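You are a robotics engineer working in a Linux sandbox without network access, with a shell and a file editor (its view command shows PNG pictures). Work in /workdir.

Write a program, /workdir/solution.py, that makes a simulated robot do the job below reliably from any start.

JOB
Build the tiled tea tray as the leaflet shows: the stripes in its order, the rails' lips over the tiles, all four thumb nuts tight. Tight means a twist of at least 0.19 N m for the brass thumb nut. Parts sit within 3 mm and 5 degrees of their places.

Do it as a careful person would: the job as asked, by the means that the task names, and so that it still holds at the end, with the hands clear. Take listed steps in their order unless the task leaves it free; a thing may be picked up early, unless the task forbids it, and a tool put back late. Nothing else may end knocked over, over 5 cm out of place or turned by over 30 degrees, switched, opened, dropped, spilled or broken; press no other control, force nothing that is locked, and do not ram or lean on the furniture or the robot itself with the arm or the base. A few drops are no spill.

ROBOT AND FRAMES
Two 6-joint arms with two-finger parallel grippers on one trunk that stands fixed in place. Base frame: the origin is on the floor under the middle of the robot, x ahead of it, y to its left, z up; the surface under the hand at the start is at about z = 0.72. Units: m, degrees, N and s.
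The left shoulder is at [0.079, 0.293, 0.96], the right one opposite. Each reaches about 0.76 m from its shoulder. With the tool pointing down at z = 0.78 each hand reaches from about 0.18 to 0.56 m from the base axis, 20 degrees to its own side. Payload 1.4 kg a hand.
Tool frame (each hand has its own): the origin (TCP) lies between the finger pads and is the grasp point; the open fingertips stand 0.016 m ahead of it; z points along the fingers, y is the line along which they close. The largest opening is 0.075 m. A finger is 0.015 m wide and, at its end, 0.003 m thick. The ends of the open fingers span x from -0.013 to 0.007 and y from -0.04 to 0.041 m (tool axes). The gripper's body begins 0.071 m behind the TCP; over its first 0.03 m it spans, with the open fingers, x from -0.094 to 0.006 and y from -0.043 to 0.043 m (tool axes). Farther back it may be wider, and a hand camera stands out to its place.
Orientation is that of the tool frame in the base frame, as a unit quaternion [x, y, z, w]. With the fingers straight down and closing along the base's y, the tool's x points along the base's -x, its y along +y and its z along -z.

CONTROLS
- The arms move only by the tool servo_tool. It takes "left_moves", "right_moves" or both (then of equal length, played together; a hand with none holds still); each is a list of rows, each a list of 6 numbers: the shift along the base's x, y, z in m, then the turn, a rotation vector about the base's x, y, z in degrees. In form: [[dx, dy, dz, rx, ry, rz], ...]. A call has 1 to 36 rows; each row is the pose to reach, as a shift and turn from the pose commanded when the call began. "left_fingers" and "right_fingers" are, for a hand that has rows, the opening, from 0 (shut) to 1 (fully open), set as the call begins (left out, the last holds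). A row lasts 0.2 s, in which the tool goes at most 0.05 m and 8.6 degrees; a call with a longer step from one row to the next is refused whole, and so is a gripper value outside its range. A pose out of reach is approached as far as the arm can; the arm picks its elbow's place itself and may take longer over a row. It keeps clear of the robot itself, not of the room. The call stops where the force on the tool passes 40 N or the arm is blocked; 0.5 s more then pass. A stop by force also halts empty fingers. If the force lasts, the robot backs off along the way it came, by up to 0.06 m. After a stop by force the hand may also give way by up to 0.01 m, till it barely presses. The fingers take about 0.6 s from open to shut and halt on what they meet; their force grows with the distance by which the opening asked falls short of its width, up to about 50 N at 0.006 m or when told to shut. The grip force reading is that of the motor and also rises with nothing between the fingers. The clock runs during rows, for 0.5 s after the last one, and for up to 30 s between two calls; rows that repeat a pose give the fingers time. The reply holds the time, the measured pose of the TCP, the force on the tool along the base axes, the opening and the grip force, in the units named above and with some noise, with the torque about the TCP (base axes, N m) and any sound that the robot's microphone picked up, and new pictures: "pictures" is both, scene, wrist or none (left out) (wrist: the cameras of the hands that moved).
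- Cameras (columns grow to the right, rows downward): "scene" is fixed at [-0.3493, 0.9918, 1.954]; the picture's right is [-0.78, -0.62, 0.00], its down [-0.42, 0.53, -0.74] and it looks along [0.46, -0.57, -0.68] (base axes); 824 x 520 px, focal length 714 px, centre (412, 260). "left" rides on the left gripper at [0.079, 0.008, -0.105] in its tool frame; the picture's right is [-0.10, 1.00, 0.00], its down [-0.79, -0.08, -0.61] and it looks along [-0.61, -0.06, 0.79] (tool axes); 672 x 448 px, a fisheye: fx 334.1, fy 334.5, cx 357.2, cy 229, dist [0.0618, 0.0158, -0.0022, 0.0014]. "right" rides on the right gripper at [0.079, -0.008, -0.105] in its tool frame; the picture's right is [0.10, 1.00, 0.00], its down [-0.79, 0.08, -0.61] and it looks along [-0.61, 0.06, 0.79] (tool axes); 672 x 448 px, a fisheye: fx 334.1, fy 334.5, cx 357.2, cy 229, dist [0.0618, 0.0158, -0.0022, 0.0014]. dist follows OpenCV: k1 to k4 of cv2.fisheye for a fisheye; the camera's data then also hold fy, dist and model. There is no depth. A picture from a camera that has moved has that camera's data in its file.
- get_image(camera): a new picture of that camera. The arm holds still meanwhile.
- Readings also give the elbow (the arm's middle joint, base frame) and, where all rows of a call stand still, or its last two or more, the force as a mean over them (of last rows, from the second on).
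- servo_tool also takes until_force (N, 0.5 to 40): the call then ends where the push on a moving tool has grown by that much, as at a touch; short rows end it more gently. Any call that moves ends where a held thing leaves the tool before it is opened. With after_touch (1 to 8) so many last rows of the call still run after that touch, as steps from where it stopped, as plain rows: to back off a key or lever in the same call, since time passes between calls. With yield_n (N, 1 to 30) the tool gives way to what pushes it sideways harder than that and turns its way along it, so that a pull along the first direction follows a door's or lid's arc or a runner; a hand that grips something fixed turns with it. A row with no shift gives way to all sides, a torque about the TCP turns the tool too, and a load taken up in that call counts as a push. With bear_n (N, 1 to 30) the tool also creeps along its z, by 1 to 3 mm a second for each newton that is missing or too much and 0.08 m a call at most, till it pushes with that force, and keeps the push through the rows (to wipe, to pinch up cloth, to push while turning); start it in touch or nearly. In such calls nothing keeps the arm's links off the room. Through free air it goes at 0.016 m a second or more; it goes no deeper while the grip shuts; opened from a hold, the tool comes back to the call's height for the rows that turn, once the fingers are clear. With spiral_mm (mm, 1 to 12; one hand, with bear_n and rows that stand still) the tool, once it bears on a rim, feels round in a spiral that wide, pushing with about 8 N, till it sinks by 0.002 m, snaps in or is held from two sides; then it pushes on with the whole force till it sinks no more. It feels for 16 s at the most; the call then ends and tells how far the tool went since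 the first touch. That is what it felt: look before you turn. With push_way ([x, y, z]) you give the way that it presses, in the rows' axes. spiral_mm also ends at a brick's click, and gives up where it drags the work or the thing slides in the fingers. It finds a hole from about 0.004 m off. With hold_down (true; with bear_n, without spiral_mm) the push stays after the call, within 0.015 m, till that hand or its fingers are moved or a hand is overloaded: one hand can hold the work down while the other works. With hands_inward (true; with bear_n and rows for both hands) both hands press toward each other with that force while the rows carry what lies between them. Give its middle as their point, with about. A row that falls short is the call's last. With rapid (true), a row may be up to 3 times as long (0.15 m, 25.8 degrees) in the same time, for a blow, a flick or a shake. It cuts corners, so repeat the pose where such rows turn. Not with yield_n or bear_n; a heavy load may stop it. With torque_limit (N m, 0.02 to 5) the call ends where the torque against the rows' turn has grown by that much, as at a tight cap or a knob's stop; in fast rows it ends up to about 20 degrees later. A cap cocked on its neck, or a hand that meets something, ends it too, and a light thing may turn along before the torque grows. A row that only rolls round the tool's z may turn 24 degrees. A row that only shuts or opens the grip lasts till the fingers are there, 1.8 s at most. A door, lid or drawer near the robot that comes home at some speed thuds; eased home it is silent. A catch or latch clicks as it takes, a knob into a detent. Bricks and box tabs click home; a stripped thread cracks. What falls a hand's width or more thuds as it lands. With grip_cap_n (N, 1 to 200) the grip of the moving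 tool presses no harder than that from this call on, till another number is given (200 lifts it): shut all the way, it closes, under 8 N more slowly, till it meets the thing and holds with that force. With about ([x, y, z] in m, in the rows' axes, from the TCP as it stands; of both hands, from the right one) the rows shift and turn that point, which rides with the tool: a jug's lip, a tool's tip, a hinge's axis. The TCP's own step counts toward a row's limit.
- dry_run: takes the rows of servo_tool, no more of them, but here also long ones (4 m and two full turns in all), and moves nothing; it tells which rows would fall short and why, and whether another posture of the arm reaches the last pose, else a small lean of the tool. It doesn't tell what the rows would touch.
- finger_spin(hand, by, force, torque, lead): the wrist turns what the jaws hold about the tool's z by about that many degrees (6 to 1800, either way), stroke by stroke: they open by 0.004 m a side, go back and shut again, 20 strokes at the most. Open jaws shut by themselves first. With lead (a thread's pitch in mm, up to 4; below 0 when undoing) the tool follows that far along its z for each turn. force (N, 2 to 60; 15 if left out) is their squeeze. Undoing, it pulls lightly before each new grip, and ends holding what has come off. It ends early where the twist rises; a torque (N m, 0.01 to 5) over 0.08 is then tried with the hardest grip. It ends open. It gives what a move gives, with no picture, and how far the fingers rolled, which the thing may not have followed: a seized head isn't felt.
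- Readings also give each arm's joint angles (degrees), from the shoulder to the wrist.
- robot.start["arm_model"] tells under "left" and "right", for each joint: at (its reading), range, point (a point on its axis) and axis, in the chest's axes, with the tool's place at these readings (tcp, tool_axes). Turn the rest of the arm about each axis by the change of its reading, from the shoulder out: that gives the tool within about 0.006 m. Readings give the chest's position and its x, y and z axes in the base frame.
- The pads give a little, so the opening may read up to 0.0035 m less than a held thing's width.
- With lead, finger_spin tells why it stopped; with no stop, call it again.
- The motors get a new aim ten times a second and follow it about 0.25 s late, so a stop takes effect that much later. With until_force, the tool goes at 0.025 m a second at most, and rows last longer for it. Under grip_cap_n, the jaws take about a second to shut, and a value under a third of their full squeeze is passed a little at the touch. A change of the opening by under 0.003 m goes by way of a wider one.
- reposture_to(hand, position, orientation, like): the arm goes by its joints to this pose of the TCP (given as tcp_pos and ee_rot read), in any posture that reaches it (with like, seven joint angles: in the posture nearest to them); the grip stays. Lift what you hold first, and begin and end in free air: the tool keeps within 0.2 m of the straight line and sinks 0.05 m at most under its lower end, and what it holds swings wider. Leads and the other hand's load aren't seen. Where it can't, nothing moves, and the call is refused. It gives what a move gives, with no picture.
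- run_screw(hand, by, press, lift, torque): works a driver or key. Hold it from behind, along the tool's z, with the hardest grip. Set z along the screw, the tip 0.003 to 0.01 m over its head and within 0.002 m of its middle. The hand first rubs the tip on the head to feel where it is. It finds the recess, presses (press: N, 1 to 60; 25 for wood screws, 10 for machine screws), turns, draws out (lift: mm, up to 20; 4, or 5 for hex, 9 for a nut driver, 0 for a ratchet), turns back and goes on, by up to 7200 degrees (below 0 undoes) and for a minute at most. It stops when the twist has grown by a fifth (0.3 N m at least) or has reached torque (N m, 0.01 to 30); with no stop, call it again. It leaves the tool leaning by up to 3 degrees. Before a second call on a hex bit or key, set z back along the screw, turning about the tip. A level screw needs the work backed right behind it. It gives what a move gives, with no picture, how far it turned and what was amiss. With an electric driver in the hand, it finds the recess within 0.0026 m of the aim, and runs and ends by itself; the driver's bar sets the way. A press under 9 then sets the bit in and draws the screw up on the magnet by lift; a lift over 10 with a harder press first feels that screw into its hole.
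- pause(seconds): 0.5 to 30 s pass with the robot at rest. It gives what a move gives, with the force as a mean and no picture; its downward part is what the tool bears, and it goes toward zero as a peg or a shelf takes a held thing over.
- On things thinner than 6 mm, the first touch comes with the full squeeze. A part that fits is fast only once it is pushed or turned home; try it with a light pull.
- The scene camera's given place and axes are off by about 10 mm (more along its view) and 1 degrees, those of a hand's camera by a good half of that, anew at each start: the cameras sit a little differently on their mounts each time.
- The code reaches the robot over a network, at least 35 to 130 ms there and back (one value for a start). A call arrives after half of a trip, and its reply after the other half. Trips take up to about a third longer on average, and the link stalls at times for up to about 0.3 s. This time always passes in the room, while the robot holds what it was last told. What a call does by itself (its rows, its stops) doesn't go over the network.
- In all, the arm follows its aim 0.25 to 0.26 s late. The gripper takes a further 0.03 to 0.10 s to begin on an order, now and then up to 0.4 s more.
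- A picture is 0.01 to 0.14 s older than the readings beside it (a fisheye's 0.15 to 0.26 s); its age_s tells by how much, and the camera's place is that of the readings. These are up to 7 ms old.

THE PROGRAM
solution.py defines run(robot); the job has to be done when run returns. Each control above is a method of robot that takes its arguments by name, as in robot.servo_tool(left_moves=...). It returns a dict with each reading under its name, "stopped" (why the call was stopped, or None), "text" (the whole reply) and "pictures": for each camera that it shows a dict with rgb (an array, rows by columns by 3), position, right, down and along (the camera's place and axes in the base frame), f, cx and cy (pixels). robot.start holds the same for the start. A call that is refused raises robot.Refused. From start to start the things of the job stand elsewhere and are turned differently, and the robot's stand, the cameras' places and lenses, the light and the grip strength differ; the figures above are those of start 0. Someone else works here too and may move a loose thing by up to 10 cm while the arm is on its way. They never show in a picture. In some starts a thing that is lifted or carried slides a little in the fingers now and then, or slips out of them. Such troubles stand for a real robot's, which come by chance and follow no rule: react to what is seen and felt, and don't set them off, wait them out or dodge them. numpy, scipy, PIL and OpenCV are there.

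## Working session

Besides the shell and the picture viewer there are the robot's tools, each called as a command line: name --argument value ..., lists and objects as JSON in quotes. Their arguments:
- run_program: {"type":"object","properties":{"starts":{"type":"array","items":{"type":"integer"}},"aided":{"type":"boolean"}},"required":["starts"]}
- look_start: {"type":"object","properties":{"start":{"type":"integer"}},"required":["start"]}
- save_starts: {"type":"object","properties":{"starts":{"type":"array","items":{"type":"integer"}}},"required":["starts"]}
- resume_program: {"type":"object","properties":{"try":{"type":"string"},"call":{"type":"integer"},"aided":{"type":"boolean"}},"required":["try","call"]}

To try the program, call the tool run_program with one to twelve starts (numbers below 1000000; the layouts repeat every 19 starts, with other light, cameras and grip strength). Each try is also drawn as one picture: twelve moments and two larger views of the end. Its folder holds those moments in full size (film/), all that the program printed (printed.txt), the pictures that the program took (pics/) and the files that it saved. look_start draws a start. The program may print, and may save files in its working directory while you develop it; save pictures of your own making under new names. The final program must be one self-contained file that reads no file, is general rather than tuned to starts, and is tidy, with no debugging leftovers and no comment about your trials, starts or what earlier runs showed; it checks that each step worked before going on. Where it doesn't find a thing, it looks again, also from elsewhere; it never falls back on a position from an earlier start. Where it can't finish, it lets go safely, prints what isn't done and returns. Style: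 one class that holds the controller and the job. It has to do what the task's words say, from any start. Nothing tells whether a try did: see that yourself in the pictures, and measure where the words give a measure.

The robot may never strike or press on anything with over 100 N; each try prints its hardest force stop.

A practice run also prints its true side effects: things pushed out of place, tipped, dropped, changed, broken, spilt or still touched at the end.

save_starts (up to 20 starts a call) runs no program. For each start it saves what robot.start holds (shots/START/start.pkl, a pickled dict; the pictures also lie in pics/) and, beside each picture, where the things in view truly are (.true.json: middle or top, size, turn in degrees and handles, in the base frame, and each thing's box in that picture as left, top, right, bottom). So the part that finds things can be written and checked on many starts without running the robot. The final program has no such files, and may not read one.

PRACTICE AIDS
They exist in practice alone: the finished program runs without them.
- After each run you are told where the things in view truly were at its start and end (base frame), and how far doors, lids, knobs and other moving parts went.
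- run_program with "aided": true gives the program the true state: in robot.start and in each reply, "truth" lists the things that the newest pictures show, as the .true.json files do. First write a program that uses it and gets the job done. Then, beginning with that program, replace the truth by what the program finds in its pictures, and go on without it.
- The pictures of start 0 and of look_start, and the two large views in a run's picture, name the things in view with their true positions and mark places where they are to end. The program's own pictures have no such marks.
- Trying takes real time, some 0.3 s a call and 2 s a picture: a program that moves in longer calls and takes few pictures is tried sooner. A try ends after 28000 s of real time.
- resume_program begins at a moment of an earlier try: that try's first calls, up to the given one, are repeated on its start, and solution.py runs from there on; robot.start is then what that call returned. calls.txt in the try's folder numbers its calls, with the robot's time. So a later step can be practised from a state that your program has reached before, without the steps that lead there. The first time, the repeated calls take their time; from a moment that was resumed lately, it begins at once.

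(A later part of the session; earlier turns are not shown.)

```bash
cd /workdir; cat src/e_search.py | grep -v '#dbg$' | head -330
```

```text
# ---------------------------------------------------------------- finding things on the table

PLAN_STEP, CLUTTER_HEIGHT = 0.002, 0.085


def plan_view(views, origin, half, z=TABLE + 0.014, step=PLAN_STEP):
    """The log colours of a level square round the origin's pose, blended from the views."""
    grid = apply(flat_pose(*origin[:2, 3], z, yaw_of(origin)), ground_grid(-np.array(half), half, 0.0, step))
    total, weights = np.zeros(grid.shape, np.float32), np.zeros(grid.shape[:2], np.float32)
    for view in views:
        pixels, sight = project(view, grid), view.pose[:3, 3] - grid
        weight = sample(view.clear, pixels, True) * (sight[..., 2] / (sight * sight).sum(-1)) ** 4
        total += weight[..., None] * log_colour(balanced(view, sample(view.image, pixels)))
        weights += weight
    return Record(colour=total / np.maximum(weights, 1e-9)[..., None], seen=weights > 0, grid=grid)


def turned(plan, image, angle):
    """The image turned so that the direction at that angle runs along its rows; also a function
    from a place in it to the point on the table."""
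    rows, columns = image.shape[:2]
    c, s = np.cos(angle), np.sin(angle)
    size = np.array([abs(c) * rows + abs(s) * columns, abs(s) * rows + abs(c) * columns]).astype(int)
    matrix = np.array([[s, c], [c, -s]])
    matrix = np.c_[matrix, np.array([columns, rows]) / 2 - matrix @ size / 2]
    image = cv2.warpAffine(image, matrix, tuple(size.tolist()), flags=cv2.INTER_LINEAR | cv2.WARP_INVERSE_MAP)
    corner = plan.grid[0, 0]
    axes = np.array([plan.grid[0, 1] - corner, plan.grid[1, 0] - corner])
    return image, lambda row, column: corner + np.stack([column, row, np.ones_like(row)], -1) @ matrix.T @ axes


def peaks_of(score, floor, count):
    rows, columns = np.nonzero((score > floor) & (score >= cv2.dilate(score, np.ones((7, 7)))))
    order = np.argsort(-score[rows, columns])[:count]
    return rows[order], columns[order]


def find_board(views, origin, half):
    """The board's rough pose, its front toward the robot, or None."""
    step = 0.006
    plan = plan_view(views, origin, half, TABLE + FRAME_TOP, step)
    walnut = np.minimum(1.5 * walnut_in(plan.colour), 1) * plan.seen
    wood = likeness(plan.colour, (0, 0, 0), (0.6, 0.06, 0.12)) * plan.seen
    best, pose = 0.4, None
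    for angle in np.arange(0, np.pi, 4 * DEG):
        image, place = turned(plan, np.dstack([walnut, 0.3 * wood - walnut]).astype(np.float32), angle)
        inner, outer = cv2.blur(image, (55, 31)), cv2.blur(image[..., 1], (63, 39))
        score = inner[..., 0] + (outer * 63 * 39 - inner[..., 1] * 55 * 31) / (63 * 39 - 55 * 31)
        if score.max() > best:
            best, middle = score.max(), place(*np.unravel_index(score.argmax(), score.shape))
            pose = flat_pose(*middle[:2], TABLE, angle + yaw_of(origin))
    if pose is not None and pose[:2, 1] @ pose[:2, 3] < 0:
        pose = pose @ about(2, np.pi)
    return pose


def block(kind, pose, boxes):
    return Record(kind=kind, pose=pose, boxes=np.array(boxes))


def find_mats(plan):
    """The green mats, as things with a pose and a box."""
    green = (likeness(plan.colour, COLOURS['mat'], (0.6, 0.07, 0.12)) > 0.3).astype(np.uint8) * plan.seen
    green = cv2.morphologyEx(green, cv2.MORPH_OPEN, np.ones((2, 2)))
    count, labels = cv2.connectedComponents(cv2.dilate(green, np.ones((19, 19))))
    mats = []
    for label in range(1, count):
        points = plan.grid[(labels == label) & (green > 0)][:, :2]
        if len(points) * PLAN_STEP ** 2 > 0.01:
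            middle, size, angle = cv2.minAreaRect(points.astype(np.float32))
            mats.append(block('mat', flat_pose(*middle, TABLE, angle * DEG),
                              [box(size[0] / 2 - MM, size[1] / 2 - MM, 0, MAT_HEIGHT)]))
    return mats


def find_clutter(plan, board, things):
    """Whatever else stands beside or behind the kit, as rows of boxes."""
    bare = likeness(cv2.blur(plan.colour, (3, 3)), (-0.1, 0, -0.03), (0.9, 0.05, 0.055)) > 0.25
    local = apply(inverse(board.pose), plan.grid)
    other = ~bare & plan.seen & (local[..., 1] > -0.07)
    other &= (ground_height(plan.grid.reshape(-1, 3), things, 0.006) == TABLE).reshape(other.shape)
    other = (cv2.blur(other.astype(np.float32), (7, 7)) > 0.5).astype(np.uint8)
    other = cv2.morphologyEx(other, cv2.MORPH_OPEN, np.ones((19, 19)), borderValue=0)
    count, labels = cv2.connectedComponents(other)
    clutter = []
    for label in range(1, count):
        u, v = local[labels == label][:, :2].T
        bands = np.floor((v - v.min()) / 0.01)
        if len(u) * PLAN_STEP ** 2 > 0.004:
            clutter.append(block('clutter', board.pose, [
                [(u[bands == k].min(), v[bands == k].min(), 0), (u[bands == k].max(), v[bands == k].max(), CLUTTER_HEIGHT)]
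                for k in np.unique(bands)]))
    return clutter


def find_strips(plan, shapes):
    """Guesses at where strips of each (length, width) lie, as rows of score, x, y, yaw and colour.
    A strip needs a step of colour along both sides and at both ends."""
    scale = np.float32([1, 4, 2.5])
    image = plan.colour * scale
    heading = np.arctan2(*(plan.grid[1, 0] - plan.grid[0, 0])[1::-1])
    guesses = {shape: [np.zeros((0, 7))] for shape in shapes}
    for angle in np.arange(0, np.pi, 3 * DEG) if shapes else ():
        colour, place = turned(plan, image, angle)
        streaks, bands = cv2.blur(colour, (31, 1))[:, ::2], cv2.blur(colour, (2, 5))[:, ::2]
        sides = ((np.roll(streaks, 1, 0) - np.roll(streaks, -1, 0)) ** 2) @ np.ones(3, np.float32)
        ends = ((np.roll(bands, 1, 1) - np.roll(bands, -1, 1)) ** 2) @ np.ones(3, np.float32)
        sides, ends = (np.log(0.05 + g / (g + 0.008)) for g in (sides, cv2.dilate(ends, np.ones((1, 2)))))
        for length, width in shapes:
            end, piece = round(length / 4 / PLAN_STEP), round((length / 2 - 0.035) / 2 / PLAN_STEP)
            low, high = int(width / 2 / PLAN_STEP), round(width / PLAN_STEP) - int(width / 2 / PLAN_STEP)
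            loose = (sides + cv2.dilate(sides, np.ones((3, 1)))) / 2
            pair = np.roll(loose, low, 0) + np.roll(loose, -high, 0)
            score = pair + sum(np.roll(term, way * shift, 1)
                               for term, shift in ((pair, piece), (ends, end)) for way in (-1, 1))
            rows, columns = peaks_of(score, -6.5, 60)
            spots = np.clip(columns[:, None] + np.linspace(-piece, piece, 5).astype(int), 0, score.shape[1] - 1)
            inside = np.median(streaks[rows[:, None], spots], 1) / scale
            guesses[length, width].append(np.c_[score[rows, columns], place(rows, 2 * columns)[:, :2],
                                                np.full(len(rows), heading + angle), inside])
    return {shape: np.vstack(rows) for shape, rows in guesses.items()}


def find_beige(plan):
    """Rows of x, y and yaw, best first, where a strip of a wide tile's size is yellower and brighter than
    all round it.  Little else tells a beige tile from the table's wood."""
    glow = np.clip(0.05 + 0.3 * plan.colour[..., 0] - plan.colour[..., 2], 0, 0.2) * plan.seen
    glow *= likeness(plan.colour, COLOURS['beige'], (0.9, 0.1, 1))
    heading, guesses = np.arctan2(*(plan.grid[1, 0] - plan.grid[0, 0])[1::-1]), []
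    for angle in np.arange(0, np.pi, 3 * DEG):
        image, place = turned(plan, glow.astype(np.float32), angle)
        sides, ends = cv2.blur(image, (65, 3)), cv2.blur(image, (5, 13))
        around = np.array([np.roll(band, way * shift, axis)
                           for band, shift, axis in ((sides, 11, 0), (ends, 40, 1)) for way in (-1, 1)])
        score = cv2.blur(image, (69, 15)) - (around.max(0) + around.mean(0)) / 2
        rows, columns = peaks_of(score, 0.01, 8)
        guesses.append(np.c_[score[rows, columns], place(rows, columns)[:, :2], np.full(len(rows), heading + angle)])
    guesses = np.vstack(guesses)
    return guesses[np.argsort(-guesses[:, 0]), 1:]


def find_discs(plan):
    """Places, best first, where a brass patch of a nut's size lies."""
    brass = likeness(plan.colour, COLOURS['brass'], (0.9, 0.3, 0.45)) * np.clip(-plan.colour[..., 2] / 0.4, 0, 1)
    brass = (brass * plan.seen).astype(np.float32)
    score = cv2.GaussianBlur(brass, (0, 0), 3) - cv2.GaussianBlur(brass, (0, 0), 9)
    return plan.grid[peaks_of(score, 0.12, 30)][:, :2]


def ground_height(points, things, margin=0.0):
    """The height of what lies under each point; the things count as wider by the margin."""
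    heights = np.full(len(points), TABLE)
    if not len(points):
        return heights
    middle = points[:, :2].mean(0)
    radius = norm(points[:, :2] - middle).max() + 2 * margin
    for thing in things:
        if norm(thing.pose[:2, 3] - middle) > radius + norm(np.abs(thing.boxes).max((0, 1))):
            continue
        local = apply(inverse(thing.pose), points)
        for low, high in thing.boxes:
            over = ((local[:, :2] > low[:2] - margin) & (local[:, :2] < high[:2] + margin)).all(1)
            if over.any():
                local[:, 2] = high[2] if thing.pose[2, 2] > 0 else low[2]
                heights = np.where(over, np.maximum(heights, apply(thing.pose, local)[:, 2]), heights)
    return heights


def resting_pose(part, x, y, yaw, things, margin=0.0, rolls=False):
    """How the part lies there: on the two places that carry it, on both sides of its middle.
    If it rolls, it also leans sideways as far as that lowers it."""
    pose = flat_pose(x, y, TABLE, yaw)
    if part.kind == 'nut':
        return flat_pose(x, y, ground_height(pose[None, :3, 3], things, margin)[0], yaw)
    along = np.linspace(-0.49, 0.49, 40) * part.size[0]
    across = (np.linspace(-0.46, 0.46, 9) if rolls else np.array([-0.3, 0.3])) * part.size[1]
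    spots = np.stack(np.broadcast_arrays(along, across[:, None], 0.0), -1).reshape(-1, 3)
    ground, poses = ground_height(apply(pose, spots), things, margin).reshape(len(across), 40), []
    for roll in np.arange(-36, 37, 4) * DEG if rolls else (0,):
        heights = (ground - across[:, None] * np.tan(roll)).max(0)
        slopes = (heights[20:] - heights[:20, None]) / (along[20:] - along[:20, None])
        middles = heights[20:] - slopes * along[20:]
        pair = np.unravel_index(middles.argmax(), middles.shape)
        poses.append(flat_pose(x, y, middles[pair], yaw) @ about(1, -np.arctan(slopes[pair])) @ about(0, roll))
    return min(poses, key=lambda pose: pose[2, 3])


def settle_part(part, things):
    """Takes the scatter out of a part's height and tilt, if it lies level on the things."""
    rest = resting_pose(part, *part.pose[:2, 3], yaw_of(part.pose), things, -0.002)
    step = difference(rest, part.pose)
    if rest[2, 2] > 0.9999 and abs(step[2]) < 0.003 and norm(step[3:]) < max(3 * DEG, 0.003 / part.size[0]):
        part.pose = rest


def part_freedom(part):
    """How a part may differ from its pose; one that lies level stays so."""
    if part.kind == 'nut' and part.place is not None:
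        return freedom_of(0.3, 0.3, 1.5, 0, 0, 0)
    play, tilted = part.play, part.pose[2, 2] < 1 - 1e-9
    turn = 0 if part.kind == 'nut' else 0.06 * play / part.size[0]
    return freedom_of(play, play, 0.5 * tilted, 0.6 * tilted, 0.3 * tilted, turn, axes=part.pose)


def colours_at(view, spots, parts):
    """Log colours of those spots that the view shows and the parts do not hide."""
    pixels = project(view, spots)
    shown = (sample(view.clear, pixels, True) > 0) & ~hidden(spots, view.pose[:3, 3], parts)
    return log_colour(balanced(view, sample(view.image, pixels)))[shown]


def top_colours(views, part, others):
    """Log colours of the part's top, one row for each spot and view."""
    spots = ground_grid(-0.4 * part.size, 0.41 * part.size, part.size[2], 0.006)[:, :3].reshape(-1, 3)
    return np.vstack([np.zeros((0, 3))] + [colours_at(view, apply(part.pose, spots), [part, *others]) for view in views])


def yellower(views, part):
    """By how much the part's top is yellower than the bare wood round it, if there is any."""
    ring, steps = ground_grid(-part.size / 2 - 0.016, part.size / 2 + 0.017, 0.0, 0.003).reshape(-1, 3), []
    ring = ring[(np.abs(ring[:, :2]) > part.size[:2] / 2 + 0.005).any(1)]
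    for view in views:
        top, around = top_colours([view], part, []), colours_at(view, apply(part.pose, ring), [part])
        wood = around[likeness(around, (-0.05, 0, 0), (0.25, 0.05, 0.09)) > 0.3]
        if len(top) > 20 and len(wood) > 20:
            steps.append(np.median(wood[:, 2]) - np.median(top[:, 2]))
    return np.mean(steps or [np.inf])


def colour_name(colours, names):
    """The name that fits the colours best.  Glare only adds blue, so the yellower spots count."""
    if not len(colours):
        return None
    typical = np.r_[np.median(colours[:, :2], 0), np.percentile(colours[:, 2], 25)]
    return max(names, key=lambda name: likeness(typical, COLOURS[name], (0.6, 0.09, 0.14)))


def clearness(views, part, others):
    """From 0 to 1: how clearly the part shows in the views where it is thought to lie."""
    groups = support(views, part, others)
    if 0 not in groups or groups[0][1] < 8:
        return 0.0
    if part.kind == 'nut':
        return groups[0][0]
    ends = [share for group, (share, count) in groups.items() if group > 0 and count >= 3]
    return float(np.sqrt(groups[0][0] * np.mean(ends or [0.3])))


def shift_to_edges(views, part, others, freedom, reach, pivot=None):
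    edges = [edge for edge in (measure(view, part, others, reach) for view in views) if edge]
    if edges:
        pivot = part.pose[:3, 3] if pivot is None else pivot
        part.pose = nudged(part.pose, search_step(edges, pivot, freedom, reach), pivot)


def brass_of(things):
    """The things' brass, a little enlarged: studs, handles and nuts."""
    first, margin = {'board': -len(STUDS), 'bar': 1, 'nut': 0}, np.outer((-0.0025, 0.0025), np.ones(3))
    return [block('brass', thing.pose, thing.boxes[first[thing.kind]:] + margin) for thing in things if thing.kind in first]


def brass_window(view, centre, known):
    """Lines of sight round a point, each with its vote from -1 to 1 for brass other than the known."""
    sight, steps = unit(centre - view.pose[:3, 3]), np.arange(-0.021, 0.0211, 0.0014)
    right = unit(np.cross(view.pose[:3, 1], sight))
    offsets = (steps[:, None, None] * np.cross(sight, right) + steps[:, None] * right).reshape(-1, 3)
    pixels = project(view, centre + offsets)
    colour = log_colour(balanced(view, sample(view.image, pixels)))
    votes = np.clip((-colour[:, 2] - colour[:, 1] / 2 - 0.5) / 0.15, -1, 1)
    votes *= sample(view.clear, pixels, True) * (colour[:, 0] > -2.3) * (colour[:, 0] < 0.4)
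    rays = unit(centre + offsets - view.pose[:3, 3])
    if known:
        votes[(votes > 0) & hidden(centre + offsets + 0.1 * rays, view.pose[:3, 3], known)] = 0
    return Record(centre=centre, offsets=np.float32(offsets), votes=votes, rays=np.float32(rays))


def meets_nut(window, middles, axes, margin=0.0):
    """For each nut, given by the middle of its rim and its axis: which of the window's lines meet it."""
    points, rays, middles, axes = window.offsets, window.rays, np.float32(middles - window.centre), np.float32(axes)
    height, climb = axes @ points.T - (axes * middles).sum(1)[:, None], axes @ rays.T + 1e-7
    a, b = 1.000001 - climb ** 2, (points * rays).sum(1) - middles @ rays.T - height * climb
    c = (points ** 2).sum(1) - 2 * middles @ points.T + (middles ** 2).sum(1)[:, None] - height ** 2
    met = False
    for radius, low, high in ((NUT_RADIUS, -NUT_RIM / 2, NUT_RIM / 2), (NUT_BOSS, -NUT_MIDDLE, 0)):
        ends = (low - margin - height) / climb, (high + margin - height) / climb
        nearest = np.clip(-b / a, np.minimum(*ends), np.maximum(*ends))
        met = met | (c + nearest * (2 * b + a * nearest) < (radius + margin) ** 2)
    return met


def nut_depth(upness):
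    """How far a nut reaches below the middle of its rim, by the upward part of its axis."""
    slant = np.sqrt(np.maximum(1 - upness ** 2, 0))
    return np.maximum(NUT_RADIUS * slant + NUT_RIM / 2 * np.abs(upness), NUT_BOSS * slant + NUT_MIDDLE * upness)


def covers_brass(windows, nut):
    """Up to 1: how well the nut's shape lies on the brass in the windows."""
    middle, axis, fits = apply(nut.pose, [NUT_MIDDLE * UP]), nut.pose[None, :3, 2], []
    for window in windows:
        core, body, hull = (meets_nut(window, middle, axis, margin)[0] for margin in (-0.003, 0, 0.003))
        fits.append((window.votes[body & ~core].sum() - window.votes[hull & ~body].sum()) / max((hull & ~core).sum(), 1))
    return np.mean(fits)


def nut_merit(views, windows, nut, others):
    """From 0 to 1: how well the nut's rim and hole lie on edges, and its shape on the brass."""
    groups = support(views, nut, others)
    rim, hole = (groups.get(group, groups.get(0, (0, 0)))[0] for group in (0, 1))
    return (0.15 + 0.55 * rim + 0.3 * hole) * np.clip(covers_brass(windows, nut) + 0.15, 0, 1.05)


def leaning_poses(windows, ground):
    """Poses in which a nut that leans any way on that ground best covers the brass."""
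    poses = []
    for heading in np.arange(5) * 72 * DEG:
        def nuts(guesses):
            tilts = 55 * DEG * about(2, heading)[:2, 0] + 22 * DEG * guesses[:, 2:]
            axes = np.c_[unit(tilts) * np.sin(norm(tilts))[:, None], np.cos(norm(tilts))]
            return np.c_[windows[0].centre[:2] + 0.003 * guesses[:, :2], ground + nut_depth(axes[:, 2])], axes

        def score(guesses, _):
            votes = np.mean([meets_nut(window, *nuts(guesses)) @ window.votes for window in windows], 0)
            return votes - 1.5 * (guesses ** 2).sum(1)

        (middle,), (axis,) = nuts(best_guess(score, 4, 60)[None])
        poses.append(rigid(middle - NUT_MIDDLE * axis, unit(np.cross(UP, axis)) * np.arccos(axis[2])))
    return poses
```

```bash
cd /workdir; cat src/e_search.py | grep -v '#dbg$' | tail -n +331; cat src/e_touch.py | grep -v '#dbg$'
```

```text
def leans(part):
    return part.kind == 'nut' and part.pose[2, 2] < np.cos(6 * DEG)


def fit_nut(views, nut, under, others, spread, reach):
    """Fits a loose nut and returns its merit.  It may stand upright or upside down, lean on an edge or
    lie on its rim.  One view can't tell these apart: there it lies as it did, or is plainly upright."""
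    def fit(pose, spread):
        nut.pose, tilt = pose, 5 * (abs(pose[2, 2]) < 1 - 1e-9)
        if spread:
            shift_to_edges(views, nut, others, freedom_of(spread, spread, 0.4, 0, 0, 0), reach)
        freedom = freedom_of(1.5, 1.5, 0.6, tilt, tilt, 0, axes=nut.pose)
        polish(views, [nut], [movable(nut, freedom, apply(nut.pose, NUT_MIDDLE * UP))], others, (1.7, 1.2))
        return nut_merit(views, windows, nut, others), nut.pose

    x, y, _ = middle = apply(nut.pose, NUT_MIDDLE * UP)
    windows, before = [brass_window(view, middle, brass_of(others)) for view in views], nut.pose
    if not any((window.votes > 0).sum() > 60 for window in windows):
        return 0.0
    around = ground_height(middle + ground_grid((-0.012, -0.012), (0.013, 0.013), 0.0, 0.004).reshape(-1, 3), under)
    grounds = sorted(set(np.round(np.minimum(np.sort(around)[[6, 24, 42]], TABLE + NUT_SEATS[0][2, 3]), 3)))
    tries = [fit(flat_pose(x, y, ground, 0), spread) for ground in grounds]
    if len(views) == 1:
        tries = [fit(before, spread)] + [(merit, pose) for merit, pose in tries if merit > 0.7]
    elif max(merit for merit, _ in tries) < 0.75:
        for ground in grounds:
            odd = [fit(rigid((x, y, ground + NUT_HEIGHT), (np.pi, 0, 0)), spread)]
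            odd += [fit(pose, 0) for pose in leaning_poses(windows[:3], ground)]
            tries += [(merit - 0.05, pose) for merit, pose in odd if pose[2, 2] < np.cos(15 * DEG)]
    merit, nut.pose = max(tries, key=lambda attempt: attempt[0])
    return max(merit, 0.8 * covers_brass(windows, nut) * (leans(nut) or len(views) > 1))


def fit_loose(views, part, under, others, spread=4.0, reach=9):
    """Fits a part that lies about where its pose says, on those things.  Returns how clearly it shows."""
    def fit(pose, spread):
        part.pose, turn = pose, 0.07 * spread / part.size[0]
        shift_to_edges(views, part, others, freedom_of(spread, spread * 0.7, 0.4, 0, 0, turn, axes=pose), reach)
        shift_to_edges(views, part, others, freedom_of(2 * spread, 0, 0, 0, 0, 0, axes=part.pose), 2 * reach)
        freedom = freedom_of(2, 2, 0.5, 1.5 + 4 * (abs(pose[2, 1]) > 0.1), 0.4, 1, axes=part.pose)
        polish(views, [part], [movable(part, freedom)], others, (1.5, 1.1))
        return clearness(views, part, others), part.pose

    if part.kind == 'nut':
        return fit_nut(views, part, under, others, spread, reach)
    tries = [fit(part.pose, spread)]
    if part.place is None:
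        if part.sided:
            tries.append(fit(part.pose @ flat_pose(0, 0.005 * (part.kind == 'rail'), 0, np.pi), spread / 2))
        found, tried = part.pose, [part.pose]
        for margin, rolls in itertools.product((0.005, -0.005, 0.0), (False, True)):
            pose = resting_pose(part, *found[:2, 3], yaw_of(found), under, margin, rolls)
            if all(np.abs(pose - other)[2] @ (*part.size[:2] / 2, 0, 1) > 0.0012 for other in tried):
                tried.append(pose)
                merit, pose = fit(pose, spread / 2)
                tries.append((merit - 0.05 * rolls, pose))
    merit, part.pose = max(tries, key=lambda attempt: attempt[0])
    return merit


def best_views(views, point, count=4):
    """The views that show the point best."""
    def merit(view):
        around = point + np.array([(0.04, 0, 0), (-0.04, 0, 0), (0, 0.04, 0), (0, -0.04, 0), (0, 0, 0)])
        sight = view.pose[:3, 3] - point
        return sample(view.clear, project(view, around), True).mean() ** 2 * sight[2] / (sight @ sight)

    return [view for view in sorted(views, key=merit, reverse=True)[:count] if merit(view) > 0]


def overlap(part, other):
    """The share of the part's middle line that lies within the other part."""
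    line = np.linspace(-0.45, 0.45, 15)[:, None] * (part.size[0], 0, 0) + (0, 0, part.size[2] / 2)
    local = apply(inverse(other.pose) @ part.pose, line) - (0, 0, other.size[2] / 2)
    return (np.abs(local) < other.size / 2 + (0, 0.002, 0.001)).all(1).mean()


def distinct(places, count):
    """The first so many of the rows (x, y, yaw) that are not much like an earlier one."""
    chosen = []
    while len(places) and len(chosen) < count:
        chosen.append(places[0])
        step = places - places[0]
        places = places[(norm(step[:, :2]) > 0.015) | (np.abs(wrap(step[:, 2], np.pi)) > 12 * DEG)]
    return chosen


def guess_places(plan, wanted, known, tipped=False):
    """For each wanted (kind, colour), the likeliest places apart from the known parts, as parts that lie there."""
    names = [name for name in sorted(set(wanted), key=KIT.index) if not tipped or name[0] in ('tile', 'bar')]
    sizes = {name: tuple(make_part(*name, tipped=tipped).size[:2]) for name in names}
    strips = find_strips(plan, {size for name, size in sizes.items() if name[0] != 'nut'})
    loose, guesses = [part for part in known if part.kind != 'board' and part.place is None], []
    for name, size in sizes.items():
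        if name[0] == 'nut':
            lists = [np.array([(x, y, 0) for x, y in find_discs(plan)]).reshape(-1, 3)]
        else:
            spread = (0.6, 0.25, 0.5) if name[0] == 'bar' else (0.6, 0.08, 0.17)
            like = likeness(strips[size][:, 4:], COLOURS[name[1] or 'walnut'], spread)
            order = np.argsort(-strips[size][:, 0] - np.log(like + 1e-9))
            lists = [strips[size][order[like[order] > 0.1], 1:4]]
            lists += [find_beige(plan)] if name[1] == 'beige' and not tipped else []
        for places in lists:
            count = 4 if tipped else 5 + 2 * wanted.count(name) + 6 * (len(sizes) < 3)
            for rank, (x, y, yaw) in enumerate(distinct(places[ground_height(places * (1, 1, 0), loose) == TABLE], count)):
                guesses.append((rank, make_part(*name, flat_pose(x, y, TABLE, yaw), tipped)))
    return [part for _, part in sorted(guesses, key=lambda guess: guess[0])]


def fit_guess(views, part, known, mats):
    """The part of that shape that lies about there, with the colour that it shows, or None.
    One that seems to lie on known things must show edges other than theirs; that one, or a
    tipped one, stays doubtful unless two views show it.  Any large patch of brass is a doubtful nut."""
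    views = best_views(views, np.r_[part.pose[:2, 3], TABLE + 0.01])
    part.pose = part.pose @ rigid((0, -0.0025 * (part.kind == 'rail'), 0))
    part.merit = fit_loose(views, part, mats + known, known)
    if part.kind == 'nut':
        windows = [brass_window(view, apply(part.pose, NUT_MIDDLE * UP), brass_of(known)) for view in views]
        part.merit = max(part.merit, 0.45 * any((window.votes > 0.5).sum() > 120 for window in windows))
    if part.merit < 0.4 or part.kind == 'nut':
        return part if part.merit >= 0.4 else None
    own = [colour for colour in WIDTHS if WIDTHS[colour] == WIDTHS.get(part.colour)] or ['walnut']
    colour = colour_name(top_colours(views, part, known), own + ['mat', 'walnut', 'beige'])
    if colour not in own or colour == 'beige' and part.pose[2, 3] < TABLE + 0.003 and yellower(views, part) < 0.015:
        return None
    in_pocket = part.kind == 'tile' and not part.tipped and part.pose[2, 3] < TABLE + FLOOR + 0.002
    below = [thing for thing in known if thing.kind != 'board' or not in_pocket]
    on_top = ground_height(part.pose[None, :3, 3], below, 0.004)[0] > TABLE
    if on_top and clearness([apart_from_edges(view, known) for view in views], part, known) < 0.35:
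        return None
    found = make_part(part.kind, colour if part.kind == 'tile' else None, part.pose, part.tipped)
    odd = (on_top or part.tipped) and sum(clearness([view], part, known) > 0.35 for view in views) < 2
    found.merit = min(part.merit, 0.47) if odd else part.merit
    return found


def doubtful(part):
    return not part.sure and part.merit < (0.57 if part.colour == 'beige' or part.tipped else 0.48)


def find_parts(views, guesses, wanted, known, mats):
    """Finds as many as it can of the wanted (kind, colour) pairs, apart from the known parts."""
    found, sure = [], []
    for guess in guesses:
        name = guess.kind, guess.colour
        guess.pose = resting_pose(guess, *guess.pose[:2, 3], yaw_of(guess.pose), mats + known)
        rivals = [part for part in sure if part.size[0] >= guess.size[0]]
        if (sum((part.kind, part.colour) == name for part in sure) < wanted.count(name) + (guess.kind == 'bar')
                and all(overlap(guess, other) < 0.3 for other in rivals)):
            part = fit_guess(views, guess, known, mats)
            found += [part] if part else []
            if part and part.merit > 0.62 and all(overlap(part, other) < 0.3 for other in rivals + known):
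                sure.append(part)
    chosen, wanted = [], list(wanted)
    for part in sorted(found, key=lambda part: -part.merit - 0.5 * (part.kind == 'rail')):
        if (part.kind, part.colour) in wanted and all(overlap(part, other) < 0.3 for other in chosen + known):
            wanted.remove((part.kind, part.colour))
            chosen.append(part)
    return chosen


def align_views(views, board, parts):
    """Fits the views and the parts to one another.  Returns each view's information matrix."""
    freedom = freedom_of(5, 5, 5, 1, 1, 1)
    free = [movable(view, freedom) for view in views]
    for view in views:
        edges = [edge for edge in (measure(view, part, [], 9) for part in (board, *parts)) if edge]
        if edges:
            pivot = np.vstack([edge.points for edge in edges]).mean(0)
            view.pose = nudged(view.pose, -search_step(edges, pivot, freedom_of(3, 3, 2, 0.4, 0.4, 0.4), 9), pivot)
    free += [movable(part, freedom_of(4, 4, 0.4, 0.5, 0.3, 1.5, axes=part.pose)) for part in parts]
    information, scale = polish(views, [board, *parts], free, widths=(3, 2, 1.3)), np.linalg.inv(freedom)
    return [scale.T @ information[k:k + 6, k:k + 6] @ scale for k in range(0, 6 * len(views), 6)]


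def find_moved(views, board, load):
    """The motion of a board that has been moved with its load, or None."""
    shape, origin, best = tuple(board.size[:2]), board.pose, (0.45, None)
    guesses = find_strips(plan_view(views, origin, (0.3, 0.24), TABLE + FRAME_TOP), [shape])[shape]
    for _, x, y, yaw in guesses[np.argsort(-guesses[:, 0])[:12], :4]:
        motion = flat_pose(x, y, TABLE, yaw_of(origin) + wrap(yaw - yaw_of(origin), np.pi)) @ inverse(origin)
        view = Record(**dict(vars(views[0]), pose=inverse(motion) @ views[0].pose))
        share = register(view, load, load, freedom_of(6, 6, 1, 0.2, 0.2, 2), origin[:3, 3], 14) or 0.0
        if share > best[0]:
            moved = views[0].pose @ inverse(view.pose) @ origin
            best = share, flat_pose(*moved[:2, 3], TABLE, yaw_of(moved)) @ inverse(origin)
    return best[1]


def seated_freedom(part):
    return freedom_of(1.5, 1, 1, 1 if part.kind == 'tile' else 0.3, 0.14 / part.size[0], 0.5, axes=part.pose)


def fit_seated(views, part, others):
    """Fits a part that should lie flat but may ride on something with a side or an end.
    Returns how clearly it shows."""
    start, tries = part.pose, []
    lifts = [(0, 0, 0)] + [(0, way, 0.004) for way in (-1, 1)] + [(1, way, 0.009) for way in (-1, 1) if part.kind == 'tile']
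    for axis, way, lift in lifts:
        low = -way * part.size[axis] / 2 * np.eye(3)[axis]
        turn = np.cross(-unit(low), UP) * np.arcsin(lift / part.size[axis])
        part.pose = start @ nudged(np.eye(4), np.r_[0, 0, 0, turn], low)
        shift_to_edges(views, part, others, seated_freedom(part) * (1.5 if lift else 0.7), 9)
        polish(views, [part], [movable(part, seated_freedom(part))], others, (1.5, 1.1))
        tries.append((clearness(views, part, others) - 0.03 * (lift > 0), part.pose))
        if tries[0][0] > 0.7:
            break
    merit, part.pose = max(tries, key=lambda attempt: attempt[0])
    return merit


def highest_side(part):
    """The middle of that lower edge of the part which lies highest."""
    middles = apply(part.pose, np.array([(1, 0, 0), (-1, 0, 0), (0, 1, 0), (0, -1, 0)]) * part.size / 2)
    return middles[middles[:, 2].argmax()]


# ---------------------------------------------------------------- grips
# A grip is the tool's pose in the part's frame.

GRIP_DEPTH = {'tile': 0.0042, 'rail': 0.0055, 'bar': 0.006, 'nut': 0.0085}
HOVER, PLAY = 0.026, 0.0055


def grip_width(part):
    return part.size[1] + 0.005 * (part.kind == 'rail')


def skew_of(part, grips):
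    """By what angle the fingers turn the part as they shut in those grips."""
    return np.arctan2(-grips[..., 0, 1] * grips[..., 1, 1], grips[..., 1, 1] ** 2) * (part.kind != 'nut')


def opening(part, grips, play=PLAY):
    """How wide the fingers must be open to come to those grips with so much play on either side."""
    skew = np.abs(skew_of(part, grips))
    return (grip_width(part) + 2 * play + 0.016 * np.sin(skew)) / np.cos(skew)


def symmetries(part):
    """The turns after which the part looks the same."""
    return about(2, np.linspace(0, 2 * np.pi, 24 if part.kind == 'nut' else 2 - part.sided, endpoint=False))


def grip_at(tip, yaw, tilt, lean=0):
    """The grip with the fingertips at that point; the angles are in degrees."""
    pose = tool_pose(tip, yaw * DEG, tilt * DEG, lean * DEG)
    return pose @ rigid((0, 0, -TIP))


def righting_grips():
    """Grips across the rim of a nut that leans.  It is put down as if held in a less tilted grip,
    which brings it near enough to upright to fall on its boss."""
    for tilt, beyond, limits in itertools.product(range(-156, 157, 6), (0.0035, 0.001), ((-32, 38), (-20, 28))):
        shown = np.clip(tilt, *limits)
        pose, hold = (grip_at(NUT_MIDDLE * UP, 0, angle) @ rigid((0, 0, beyond)) for angle in (tilt, shown))
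        hold = raised(hold, nut_depth(np.cos((tilt - shown) * DEG)) - NUT_MIDDLE)
        yield pose, hold, (shown / 30) ** 2 + ((tilt - shown) / 12) ** 2 + (beyond < 0.002), False


def plain_grips(part):
    """Grips across a part that lies flat.  One that is skew or leans squares the part up as it shuts."""
    reach, best = {'tile': (0.06, -0.02), 'rail': (0.125, -0.105), 'bar': (0.06, -0.025), 'nut': (0, 0)}[part.kind]
    skews = (0, -14, 14, -28, 28) if part.kind == 'tile' else (0, 180)[:1 + part.sided]
    width, nut = grip_width(part), part.kind == 'nut'
    for tilt, lean, skew in itertools.product(range(-32 * nut, 41, 8), (0, -7, 7, -14, 14), skews):
        slope, straight = width * abs(np.sin(lean * DEG)), lean == 0 and skew % 180 == 0
        if slope < 0.0045:
            depth = GRIP_DEPTH[part.kind] if straight else 0.008
            height = part.size[2] - depth + 0.003 * abs(np.sin(tilt * DEG)) + slope / 2 + PLAY * abs(np.sin(lean * DEG))
            pose, hold = grip_at(height * UP, skew, tilt, lean), grip_at(height * UP, 180 * (skew == 180), tilt)
            for offset in np.arange(-reach, reach + MM, 0.01):
                shift = rigid((-offset if skew == 180 else offset, (width - part.size[1]) / 2, 0))
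                cost = ((offset - best) / 0.04) ** 2 + (tilt / 20) ** 2 + abs(lean) / 6 + abs(wrap(skew, 180)) / 7
                yield shift @ pose, shift @ hold, cost, straight and tilt <= 24 and (part.kind != 'tile' or offset < 0.015)


def grips_on(part):
    """Ways to hold a part: how the fingers come to it, how it then sits in them, what that costs,
    and whether it is square enough to fit the part with."""
    columns = zip(*plain_grips(part), *(righting_grips() if leans(part) else ()))
    return Record(**dict(zip(('poses', 'holds', 'costs', 'square'), map(np.array, columns))))


def some_grips(grips, chosen):
    return Record(poses=grips.poses[chosen], holds=grips.holds[chosen], ends=grips.holds[chosen], costs=grips.costs[chosen])


def hand_points(gap):
    """Points on the hand's lower faces, in the tool's frame: of the fingertips, and of the rest."""
    z = np.r_[TIP:0.003:-0.003, 0.0:-0.066:-0.005]
    thickness, back = np.interp(z, FINGER_Z, FINGER_THICKNESS), np.interp(z, FINGER_Z, FINGER_BACK)
    front = np.full_like(z, FINGER_FRONT)
    fingers = np.vstack([np.c_[x, side * (gap / 2 + y), z] for side in (-1, 1) for x, y in (
        (front, thickness), (back, 0 * z + MM), ((front + back) / 2, thickness * 0.6))])
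    body = ground_grid((-0.094, -0.05), (0.01, 0.051), -0.068, 0.0125).reshape(-1, 3)
    flanks = list(itertools.product((-0.094, -0.06, -0.025, 0.006), (-0.05, 0.05), (-0.09, -0.115, -0.14)))
    camera = ground_grid((0.03, -0.02), (0.111, 0.021), -0.088, 0.02).reshape(-1, 3)
    return fingers[fingers[:, 2] > 0.002], np.vstack([fingers[fingers[:, 2] <= 0.002], body, flanks, camera])


def dip(grip):
    """How a tile in that grip is pitched, its far end on the pocket's floor, so that the fingertips
    stay above its neighbour."""
    far, tips = -np.sign(grip[0, 0]), apply(grip, hand_points(0.0)[0])
    x, _, z = tips[tips[:, 2].argmin()]
    slope = (TILE_HEIGHT + 0.0035 - z) / (TILE_LENGTH / 2 - far * x)
    return nudged(np.eye(4), np.array([0, 0, 0, 0, far * slope, 0]), np.array([far * TILE_LENGTH / 2, 0, 0]))


def hand_clear(tools, gaps, things):
    """For a stack of tool poses: whether the hand, open by those gaps, stays clear of the things and the table."""
    clear, gaps = np.ones(len(tools), bool), np.broadcast_to(gaps, len(tools))
    for shut, wide, beside, above in zip(hand_points(0.0), hand_points(1.0), (0.0012, 0.004), (0.0004, 0.003)):
        if clear.any():
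            points = shut + gaps[clear, None, None] * (wide - shut)
            world = (points @ tools[clear, :3, :3].transpose(0, 2, 1) + tools[clear, None, :3, 3]).reshape(-1, 3)
            low = world[:, 2] < TABLE + CLUTTER_HEIGHT + above
            free = ~low
            free[low] = world[low, 2] > ground_height(world[low], things, beside) + above
            clear[clear] = free.reshape(-1, len(shut)).all(1)
    return clear


def grips_clear(part, poses, grips, play, things):
    """For stacks of a part's poses and of grips on it: whether the open hand stays clear of the things,
    and the part too as the fingers square it up."""
    clear, skews = hand_clear(poses @ grips, opening(part, grips, play), things), skew_of(part, grips)
    turned = clear & (np.abs(skews) > 3 * DEG)
    if turned.any():
        sides = np.array(list(itertools.product(np.linspace(-0.5, 0.5, 9), (-0.55, 0.55), (0.3,)))) * part.size
        tips = (grips[turned] @ (0, 0, TIP, 1))[:, None, :3]
        local = (sides - tips) @ about(2, -skews[turned])[:, :3, :3] + tips
        world = (local @ poses[turned, :3, :3].transpose(0, 2, 1) + poses[turned, None, :3, 3]).reshape(-1, 3)
        clear[turned] = (ground_height(world, things, 0.002) < world[:, 2]).reshape(-1, len(sides)).all(1)
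    return clear


def footprint(part, margin=0.0):
    """Points all over the underside of a part, in its frame."""
    half = np.array([part.size[0], grip_width(part)]) / 2 + margin
    xs, ys = (np.linspace(-h, h, int(h / 0.002) + 2) for h in half)
    return np.stack(np.broadcast_arrays(xs[:, None], ys + (grip_width(part) - part.size[1]) / 2, 0.0), -1).reshape(-1, 3)


def level_spot(part, x, y, yaw, things):
    """The pose in which the part would lie level there, with room round it, or None."""
    pose = flat_pose(x, y, 0, yaw)
    spots = footprint(part, 0.009)
    heights = ground_height(apply(pose, spots), things)
    pose[2, 3] = heights.max()
    carried = spots[heights > pose[2, 3] - 0.001, :2]
    needed = np.minimum(part.size[:2] * (0.25, 0.4) + 0.004, 0.06) if part.kind != 'nut' else part.size[:2] / 2
    if (carried.max(0) > needed).all() and (carried.min(0) < -needed).all() and len(carried) > 0.4 * len(spots):
        return pose
    return None


def push_poses(part, point, way, tip_height):
    """Tool poses, with their costs, in which the shut fingers touch the part's side at that point,
    ready to push it that way."""
    options = list(itertools.product(np.arange(0, 360, 15), (-12, 0, 12, 24, 34), (0, -15, 15, -30, 30, -40, 40, -50, 50)))
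    heading = np.arctan2(way[1], way[0])
    poses = np.array([tool_pose((0, 0, 0), heading + yaw * DEG, tilt * DEG, lean * DEG) for yaw, tilt, lean in options])
    fingers = np.vstack(hand_points(0.0))
    fingers = fingers[fingers[:, 2] > -0.03] @ poses[:, :3, :3].transpose(0, 2, 1)
    poses[:, 2, 3] = tip_height - fingers[..., 2].min(1)
    below = fingers[..., 2] + poses[:, None, 2, 3] < point[2] + 0.001
    foremost = fingers[np.arange(len(poses)), np.where(below, fingers @ way, -1).argmax(1)]
    middle = (fingers * below[..., None]).sum(1) / below.sum(1)[:, None]
    poses[:, :2, 3] = (point - middle - ((foremost - middle) @ way)[:, None] * way)[:, :2]
    yaw, tilt, lean = np.array(options).T
    return poses, (tilt / 20) ** 2 + (lean / 20) ** 2 + np.abs(np.sin(2 * yaw * DEG)) + 2 * np.maximum(np.cos(yaw * DEG), 0)


def pushes_on(part, pose, things, shares):
    """Pushes that slide the part along itself, or swing one end round the other, by those shares of the
    free way.  Each has its stroke (point, way, distance, height of the fingertips) and the pose that it leads to."""
    def blocked(pose):
        spots = apply(pose, outline)
        return (ground_height(spots, things) > spots[:, 2] + 0.003).sum()

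    outline, pushes = footprint(part, 0.004)[::3], []
    (end, side, top), touching = part.size * (0.5, 0.5, 1), blocked(pose)
    turns = about(2, np.arange(0, 360, 30 if part.kind == 'nut' else 180) * DEG)
    for turn, swing in itertools.product(turns, (0,) if part.kind == 'nut' else (0, -1, 1)):
        point, pivot = apply(pose @ turn, [(end - 0.015 * abs(swing), -swing * side, top), (0.005 - end, 0, top)])
        step = np.r_[0, 0, 0, swing * UP / norm(point - pivot)] if swing else np.r_[unit(pivot - point) * (1, 1, 0), 0, 0, 0]
        free = 0.0
        while free < 0.083 and blocked(nudged(pose, (free + 0.006) * step, pivot)) <= touching:
            free += 0.006
        for distance in [share * free for share in shares if share * free > 0.01]:
            motion = nudged(np.eye(4), distance * step, pivot)
            stroke = point, unit(apply(motion, point) - point), distance, point[2] - top + 0.004
            pushes.append(Record(stroke=stroke, pose=motion @ pose))
    return pushes


def nut_grip(yaw, tilt):
    """A grip on a nut that stands on its stud; the angles are in degrees."""
    return grip_at((NUT_HEIGHT - 0.008 + 0.003 * abs(np.sin(tilt * DEG))) * UP, yaw, tilt)


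def longest_run(flags):
    """The slice of the longest stretch of true flags."""
    ends = np.flatnonzero(np.diff(np.r_[0, flags, 0])).reshape(-1, 2)
    return slice(*max(ends, key=np.ptp, default=(0, 0)))


def chances(part, offsets, blur):
    """How likely each of the part's holes goes over its stud, at offsets of (along, across, turn)."""
    across = offsets[..., 1:2] + offsets[..., 2:] * HOLES[part.kind]
    return 1 / (1 + np.exp(np.minimum((np.hypot(offsets[..., :1], across) - CATCH[part.kind]) / blur, 30)))


def possible_errors(grip):
    """Samples of how a held part may truly lie off from where pictures put it: along, across, turn."""
    random = np.random.default_rng(0)
    errors = random.normal(size=(1500, 3)) * (0.7 * MM, 0.55 * MM, 0.25 * DEG) * random.choice((1, 1, 1, 2), (1500, 1))
    errors[:, 1] -= errors[:, 2] * grip[0, 3]
    errors[0] = 0
    return errors
```

```bash
cd /workdir; cat > w/lint.py <<'EOF'
import ast,collections,sys
s=open('/workdir/solution.py').read(); t=ast.parse(s)
L=s.splitlines()
print('long',collections.Counter(min(len(l)//5*5,140) for l in L if len(l)>120), sum(len(l)>120 for l in L))
loads=collections.Counter(n.id for n in ast.walk(t) if isinstance(n,ast.Name) and isinstance(n.ctx,ast.Load))
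attrs=collections.Counter(n.attr for n in ast.walk(t) if isinstance(n,ast.Attribute) and isinstance(n.ctx,ast.Load))
for n in t.body:
    if isinstance(n,ast.FunctionDef) and not loads[n.name]: print('unused fn',n.name)
    if isinstance(n,ast.Assign):
        for m in ast.walk(n):
            if isinstance(m,ast.Name) and isinstance(m.ctx,ast.Store) and not loads[m.id]: print('unused const',m.id)
    if isinstance(n,ast.ClassDef):
        for m in n.body:
            if isinstance(m,ast.FunctionDef) and not attrs[m.name]: print('unused method',m.name)
import builtins
glob={n.name for n in t.body if isinstance(n,(ast.FunctionDef,ast.ClassDef))}|{m.id for n in t.body if isinstance(n,ast.Assign) for m in ast.walk(n) if isinstance(m,ast.Name) and isinstance(m.ctx,ast.Store)}|{'np','cv2','itertools','Record'}|set(dir(builtins))
fns=[n for n in t.body if isinstance(n,ast.FunctionDef)]+[m for n in t.body if isinstance(n,ast.ClassDef) for m in n.body if isinstance(m,ast.FunctionDef)]
top={n.name for n in t.body if isinstance(n,ast.FunctionDef)}
for f in fns:
    st={m.id for m in ast.walk(f) if isinstance(m,ast.Name) and isinstance(m.ctx,ast.Store)}|{m.arg for m in ast.walk(f) if isinstance(m,ast.arg)}|{m.name for m in ast.walk(f) if isinstance(m,(ast.FunctionDef,ast.ExceptHandler)) and m is not f}
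    ld={m.id for m in ast.walk(f) if isinstance(m,ast.Name) and isinstance(m.ctx,ast.Load)}
    if st-ld-{'_','self',None}: print(f.name,'unused',st-ld-{'_','self',None})
    if ld-st-glob: print(f.name,'undefined',ld-st-glob)
    if st&top: print(f.name,'shadows',st&top)
kw=collections.Counter(k.arg for n in ast.walk(t) if isinstance(n,ast.Call) and getattr(n.func,'id','')=='Record' for k in n.keywords)
print('fields unread',[k for k in kw if k and not attrs[k]])
print('trailing',sum(l!=l.rstrip() for l in L))
EOF
python w/lint.py; awk 'length>120 && !/#dbg$/ {print FILENAME":"FNR": "$0}' src/[a-h]*.py
```

```text
long Counter({120: 17, 125: 8, 130: 4}) 29
unused const POCKET
unused method __init__
unused fn run
grips_clear shadows {'turned'}
push_poses unused {'part'}
descend unused {'index'}
fields unread []
trailing 0
src/c_vision.py:307:     patches = (walnut_in(log_colour(balanced(view, cv2.GaussianBlur(view.image, (0, 0), 1.2)))) > 0.3).astype(np.uint8) * view.clear
src/e_search.py:92:                 [(u[bands == k].min(), v[bands == k].min(), 0), (u[bands == k].max(), v[bands == k].max(), CLUTTER_HEIGHT)]
src/e_search.py:216:     return np.vstack([np.zeros((0, 3))] + [colours_at(view, apply(part.pose, spots), [part, *others]) for view in views])
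src/e_search.py:260:     return [block('brass', thing.pose, thing.boxes[first[thing.kind]:] + margin) for thing in things if thing.kind in first]
src/e_search.py:303:         fits.append((window.votes[body & ~core].sum() - window.votes[hull & ~body].sum()) / max((hull & ~core).sum(), 1))
src/e_search.py:437:             for rank, (x, y, yaw) in enumerate(distinct(places[ground_height(places * (1, 1, 0), loose) == TABLE], count)):
src/e_search.py:530:     lifts = [(0, 0, 0)] + [(0, way, 0.004) for way in (-1, 1)] + [(1, way, 0.009) for way in (-1, 1) if part.kind == 'tile']
src/e_touch.py:60:                 yield shift @ pose, shift @ hold, cost, straight and tilt <= 24 and (part.kind != 'tile' or offset < 0.015)
src/e_touch.py:71:     return Record(poses=grips.poses[chosen], holds=grips.holds[chosen], ends=grips.holds[chosen], costs=grips.costs[chosen])
src/e_touch.py:128:     return np.stack(np.broadcast_arrays(xs[:, None], ys + (grip_width(part) - part.size[1]) / 2, 0.0), -1).reshape(-1, 3)
src/e_touch.py:147:     options = list(itertools.product(np.arange(0, 360, 15), (-12, 0, 12, 24, 34), (0, -15, 15, -30, 30, -40, 40, -50, 50)))
src/e_touch.py:158:     return poses, (tilt / 20) ** 2 + (lean / 20) ** 2 + np.abs(np.sin(2 * yaw * DEG)) + 2 * np.maximum(np.cos(yaw * DEG), 0)
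src/e_touch.py:173:         step = np.r_[0, 0, 0, swing * UP / norm(point - pivot)] if swing else np.r_[unit(pivot - point) * (1, 1, 0), 0, 0, 0]
src/f_controller.py:54:         return np.min([joint_room(read), joint_room(true), (stand_room(arm.foot, arm.foot @ forward(read)) - 0.003) / 0.07], 0)
src/f_controller.py:74:             if reply['stopped'] or 'out of reach' in reply['text'] and (norm(lag[:3]) > 0.012 or norm(lag[3:]) > 4 * DEG):
src/g_handling.py:87:             shift_to_edges([view], part, [], freedom_of(slide, 0.3, 0.4 * slide, 0, swing, 0.4 * turns, axes=part.pose), reach, pivot)
src/g_handling.py:109:             costs[turn, grip] += np.where(grips_clear(part, pose @ turns[turn], grips[grip], play, self.others(part)), 0, np.inf)
src/g_handling.py:152:         costs = np.min([self.strain(arm, part, part.pose, grips.poses, PLAY)[0] for arm in self.workers], 0) + grips.costs
src/g_handling.py:159:             legs = [self.cheapest(part, part.pose, spot @ roll, first, False), self.cheapest(part, spot, goal, square, False)]
src/g_handling.py:243:             if (off[:3] + lever * np.array([0, 0.7 * off[5], 0.5 * off[4]]) < np.multiply(tolerances, MM + index * MM / 7)).all():
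src/g_handling.py:255:         reply = self.move(arm, raised(here, 0.008), self.lifted(arm, here, here[2, 3] + rise), pace=0.5, rest=3, picture=True)
src/g_handling.py:302:                       and self.remoteness(other) < self.remoteness(part) and ground_height(around, [other]).max() > TABLE]
src/g_handling.py:362:         path = [rigid(way * along + UP * up) for along, up in ((-PLAY, 0), (distance, 0), (distance / 2, 0), (-PLAY, 0.016))]
src/h_job.py:38:         found = views and (self.nuts_on_studs(views) or find_parts(views, guesses, self.missing(), self.things(), self.mats))
src/h_job.py:76:         views = [self.develop(shot) for shot in self.photograph(arm, [((0, 0), yaw, 10, 0.33) for yaw in (-35, 35)], None)]
src/h_job.py:89:         spots = np.array([spot @ turn for spot in self.staging_spots(part) for turn in symmetries(part)]).reshape(-1, 4, 4)
src/h_job.py:186:         self.look(arm, self.move(arm, self.offer(arm, pitched(-0.004, aside), high), pace=0.3, rest=3, picture=True), at_board=True)
src/h_job.py:270:             along, across, turn = -options[(chances(part, errors - options[:, None], 0.5 * MM).prod(-1) @ odds).argmax()]
src/h_job.py:365:         commands = [self.reading_for(arm, nut.pose @ about(2, turn * (index / count - 1)) @ goal) for index in range(count + 1)]
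```

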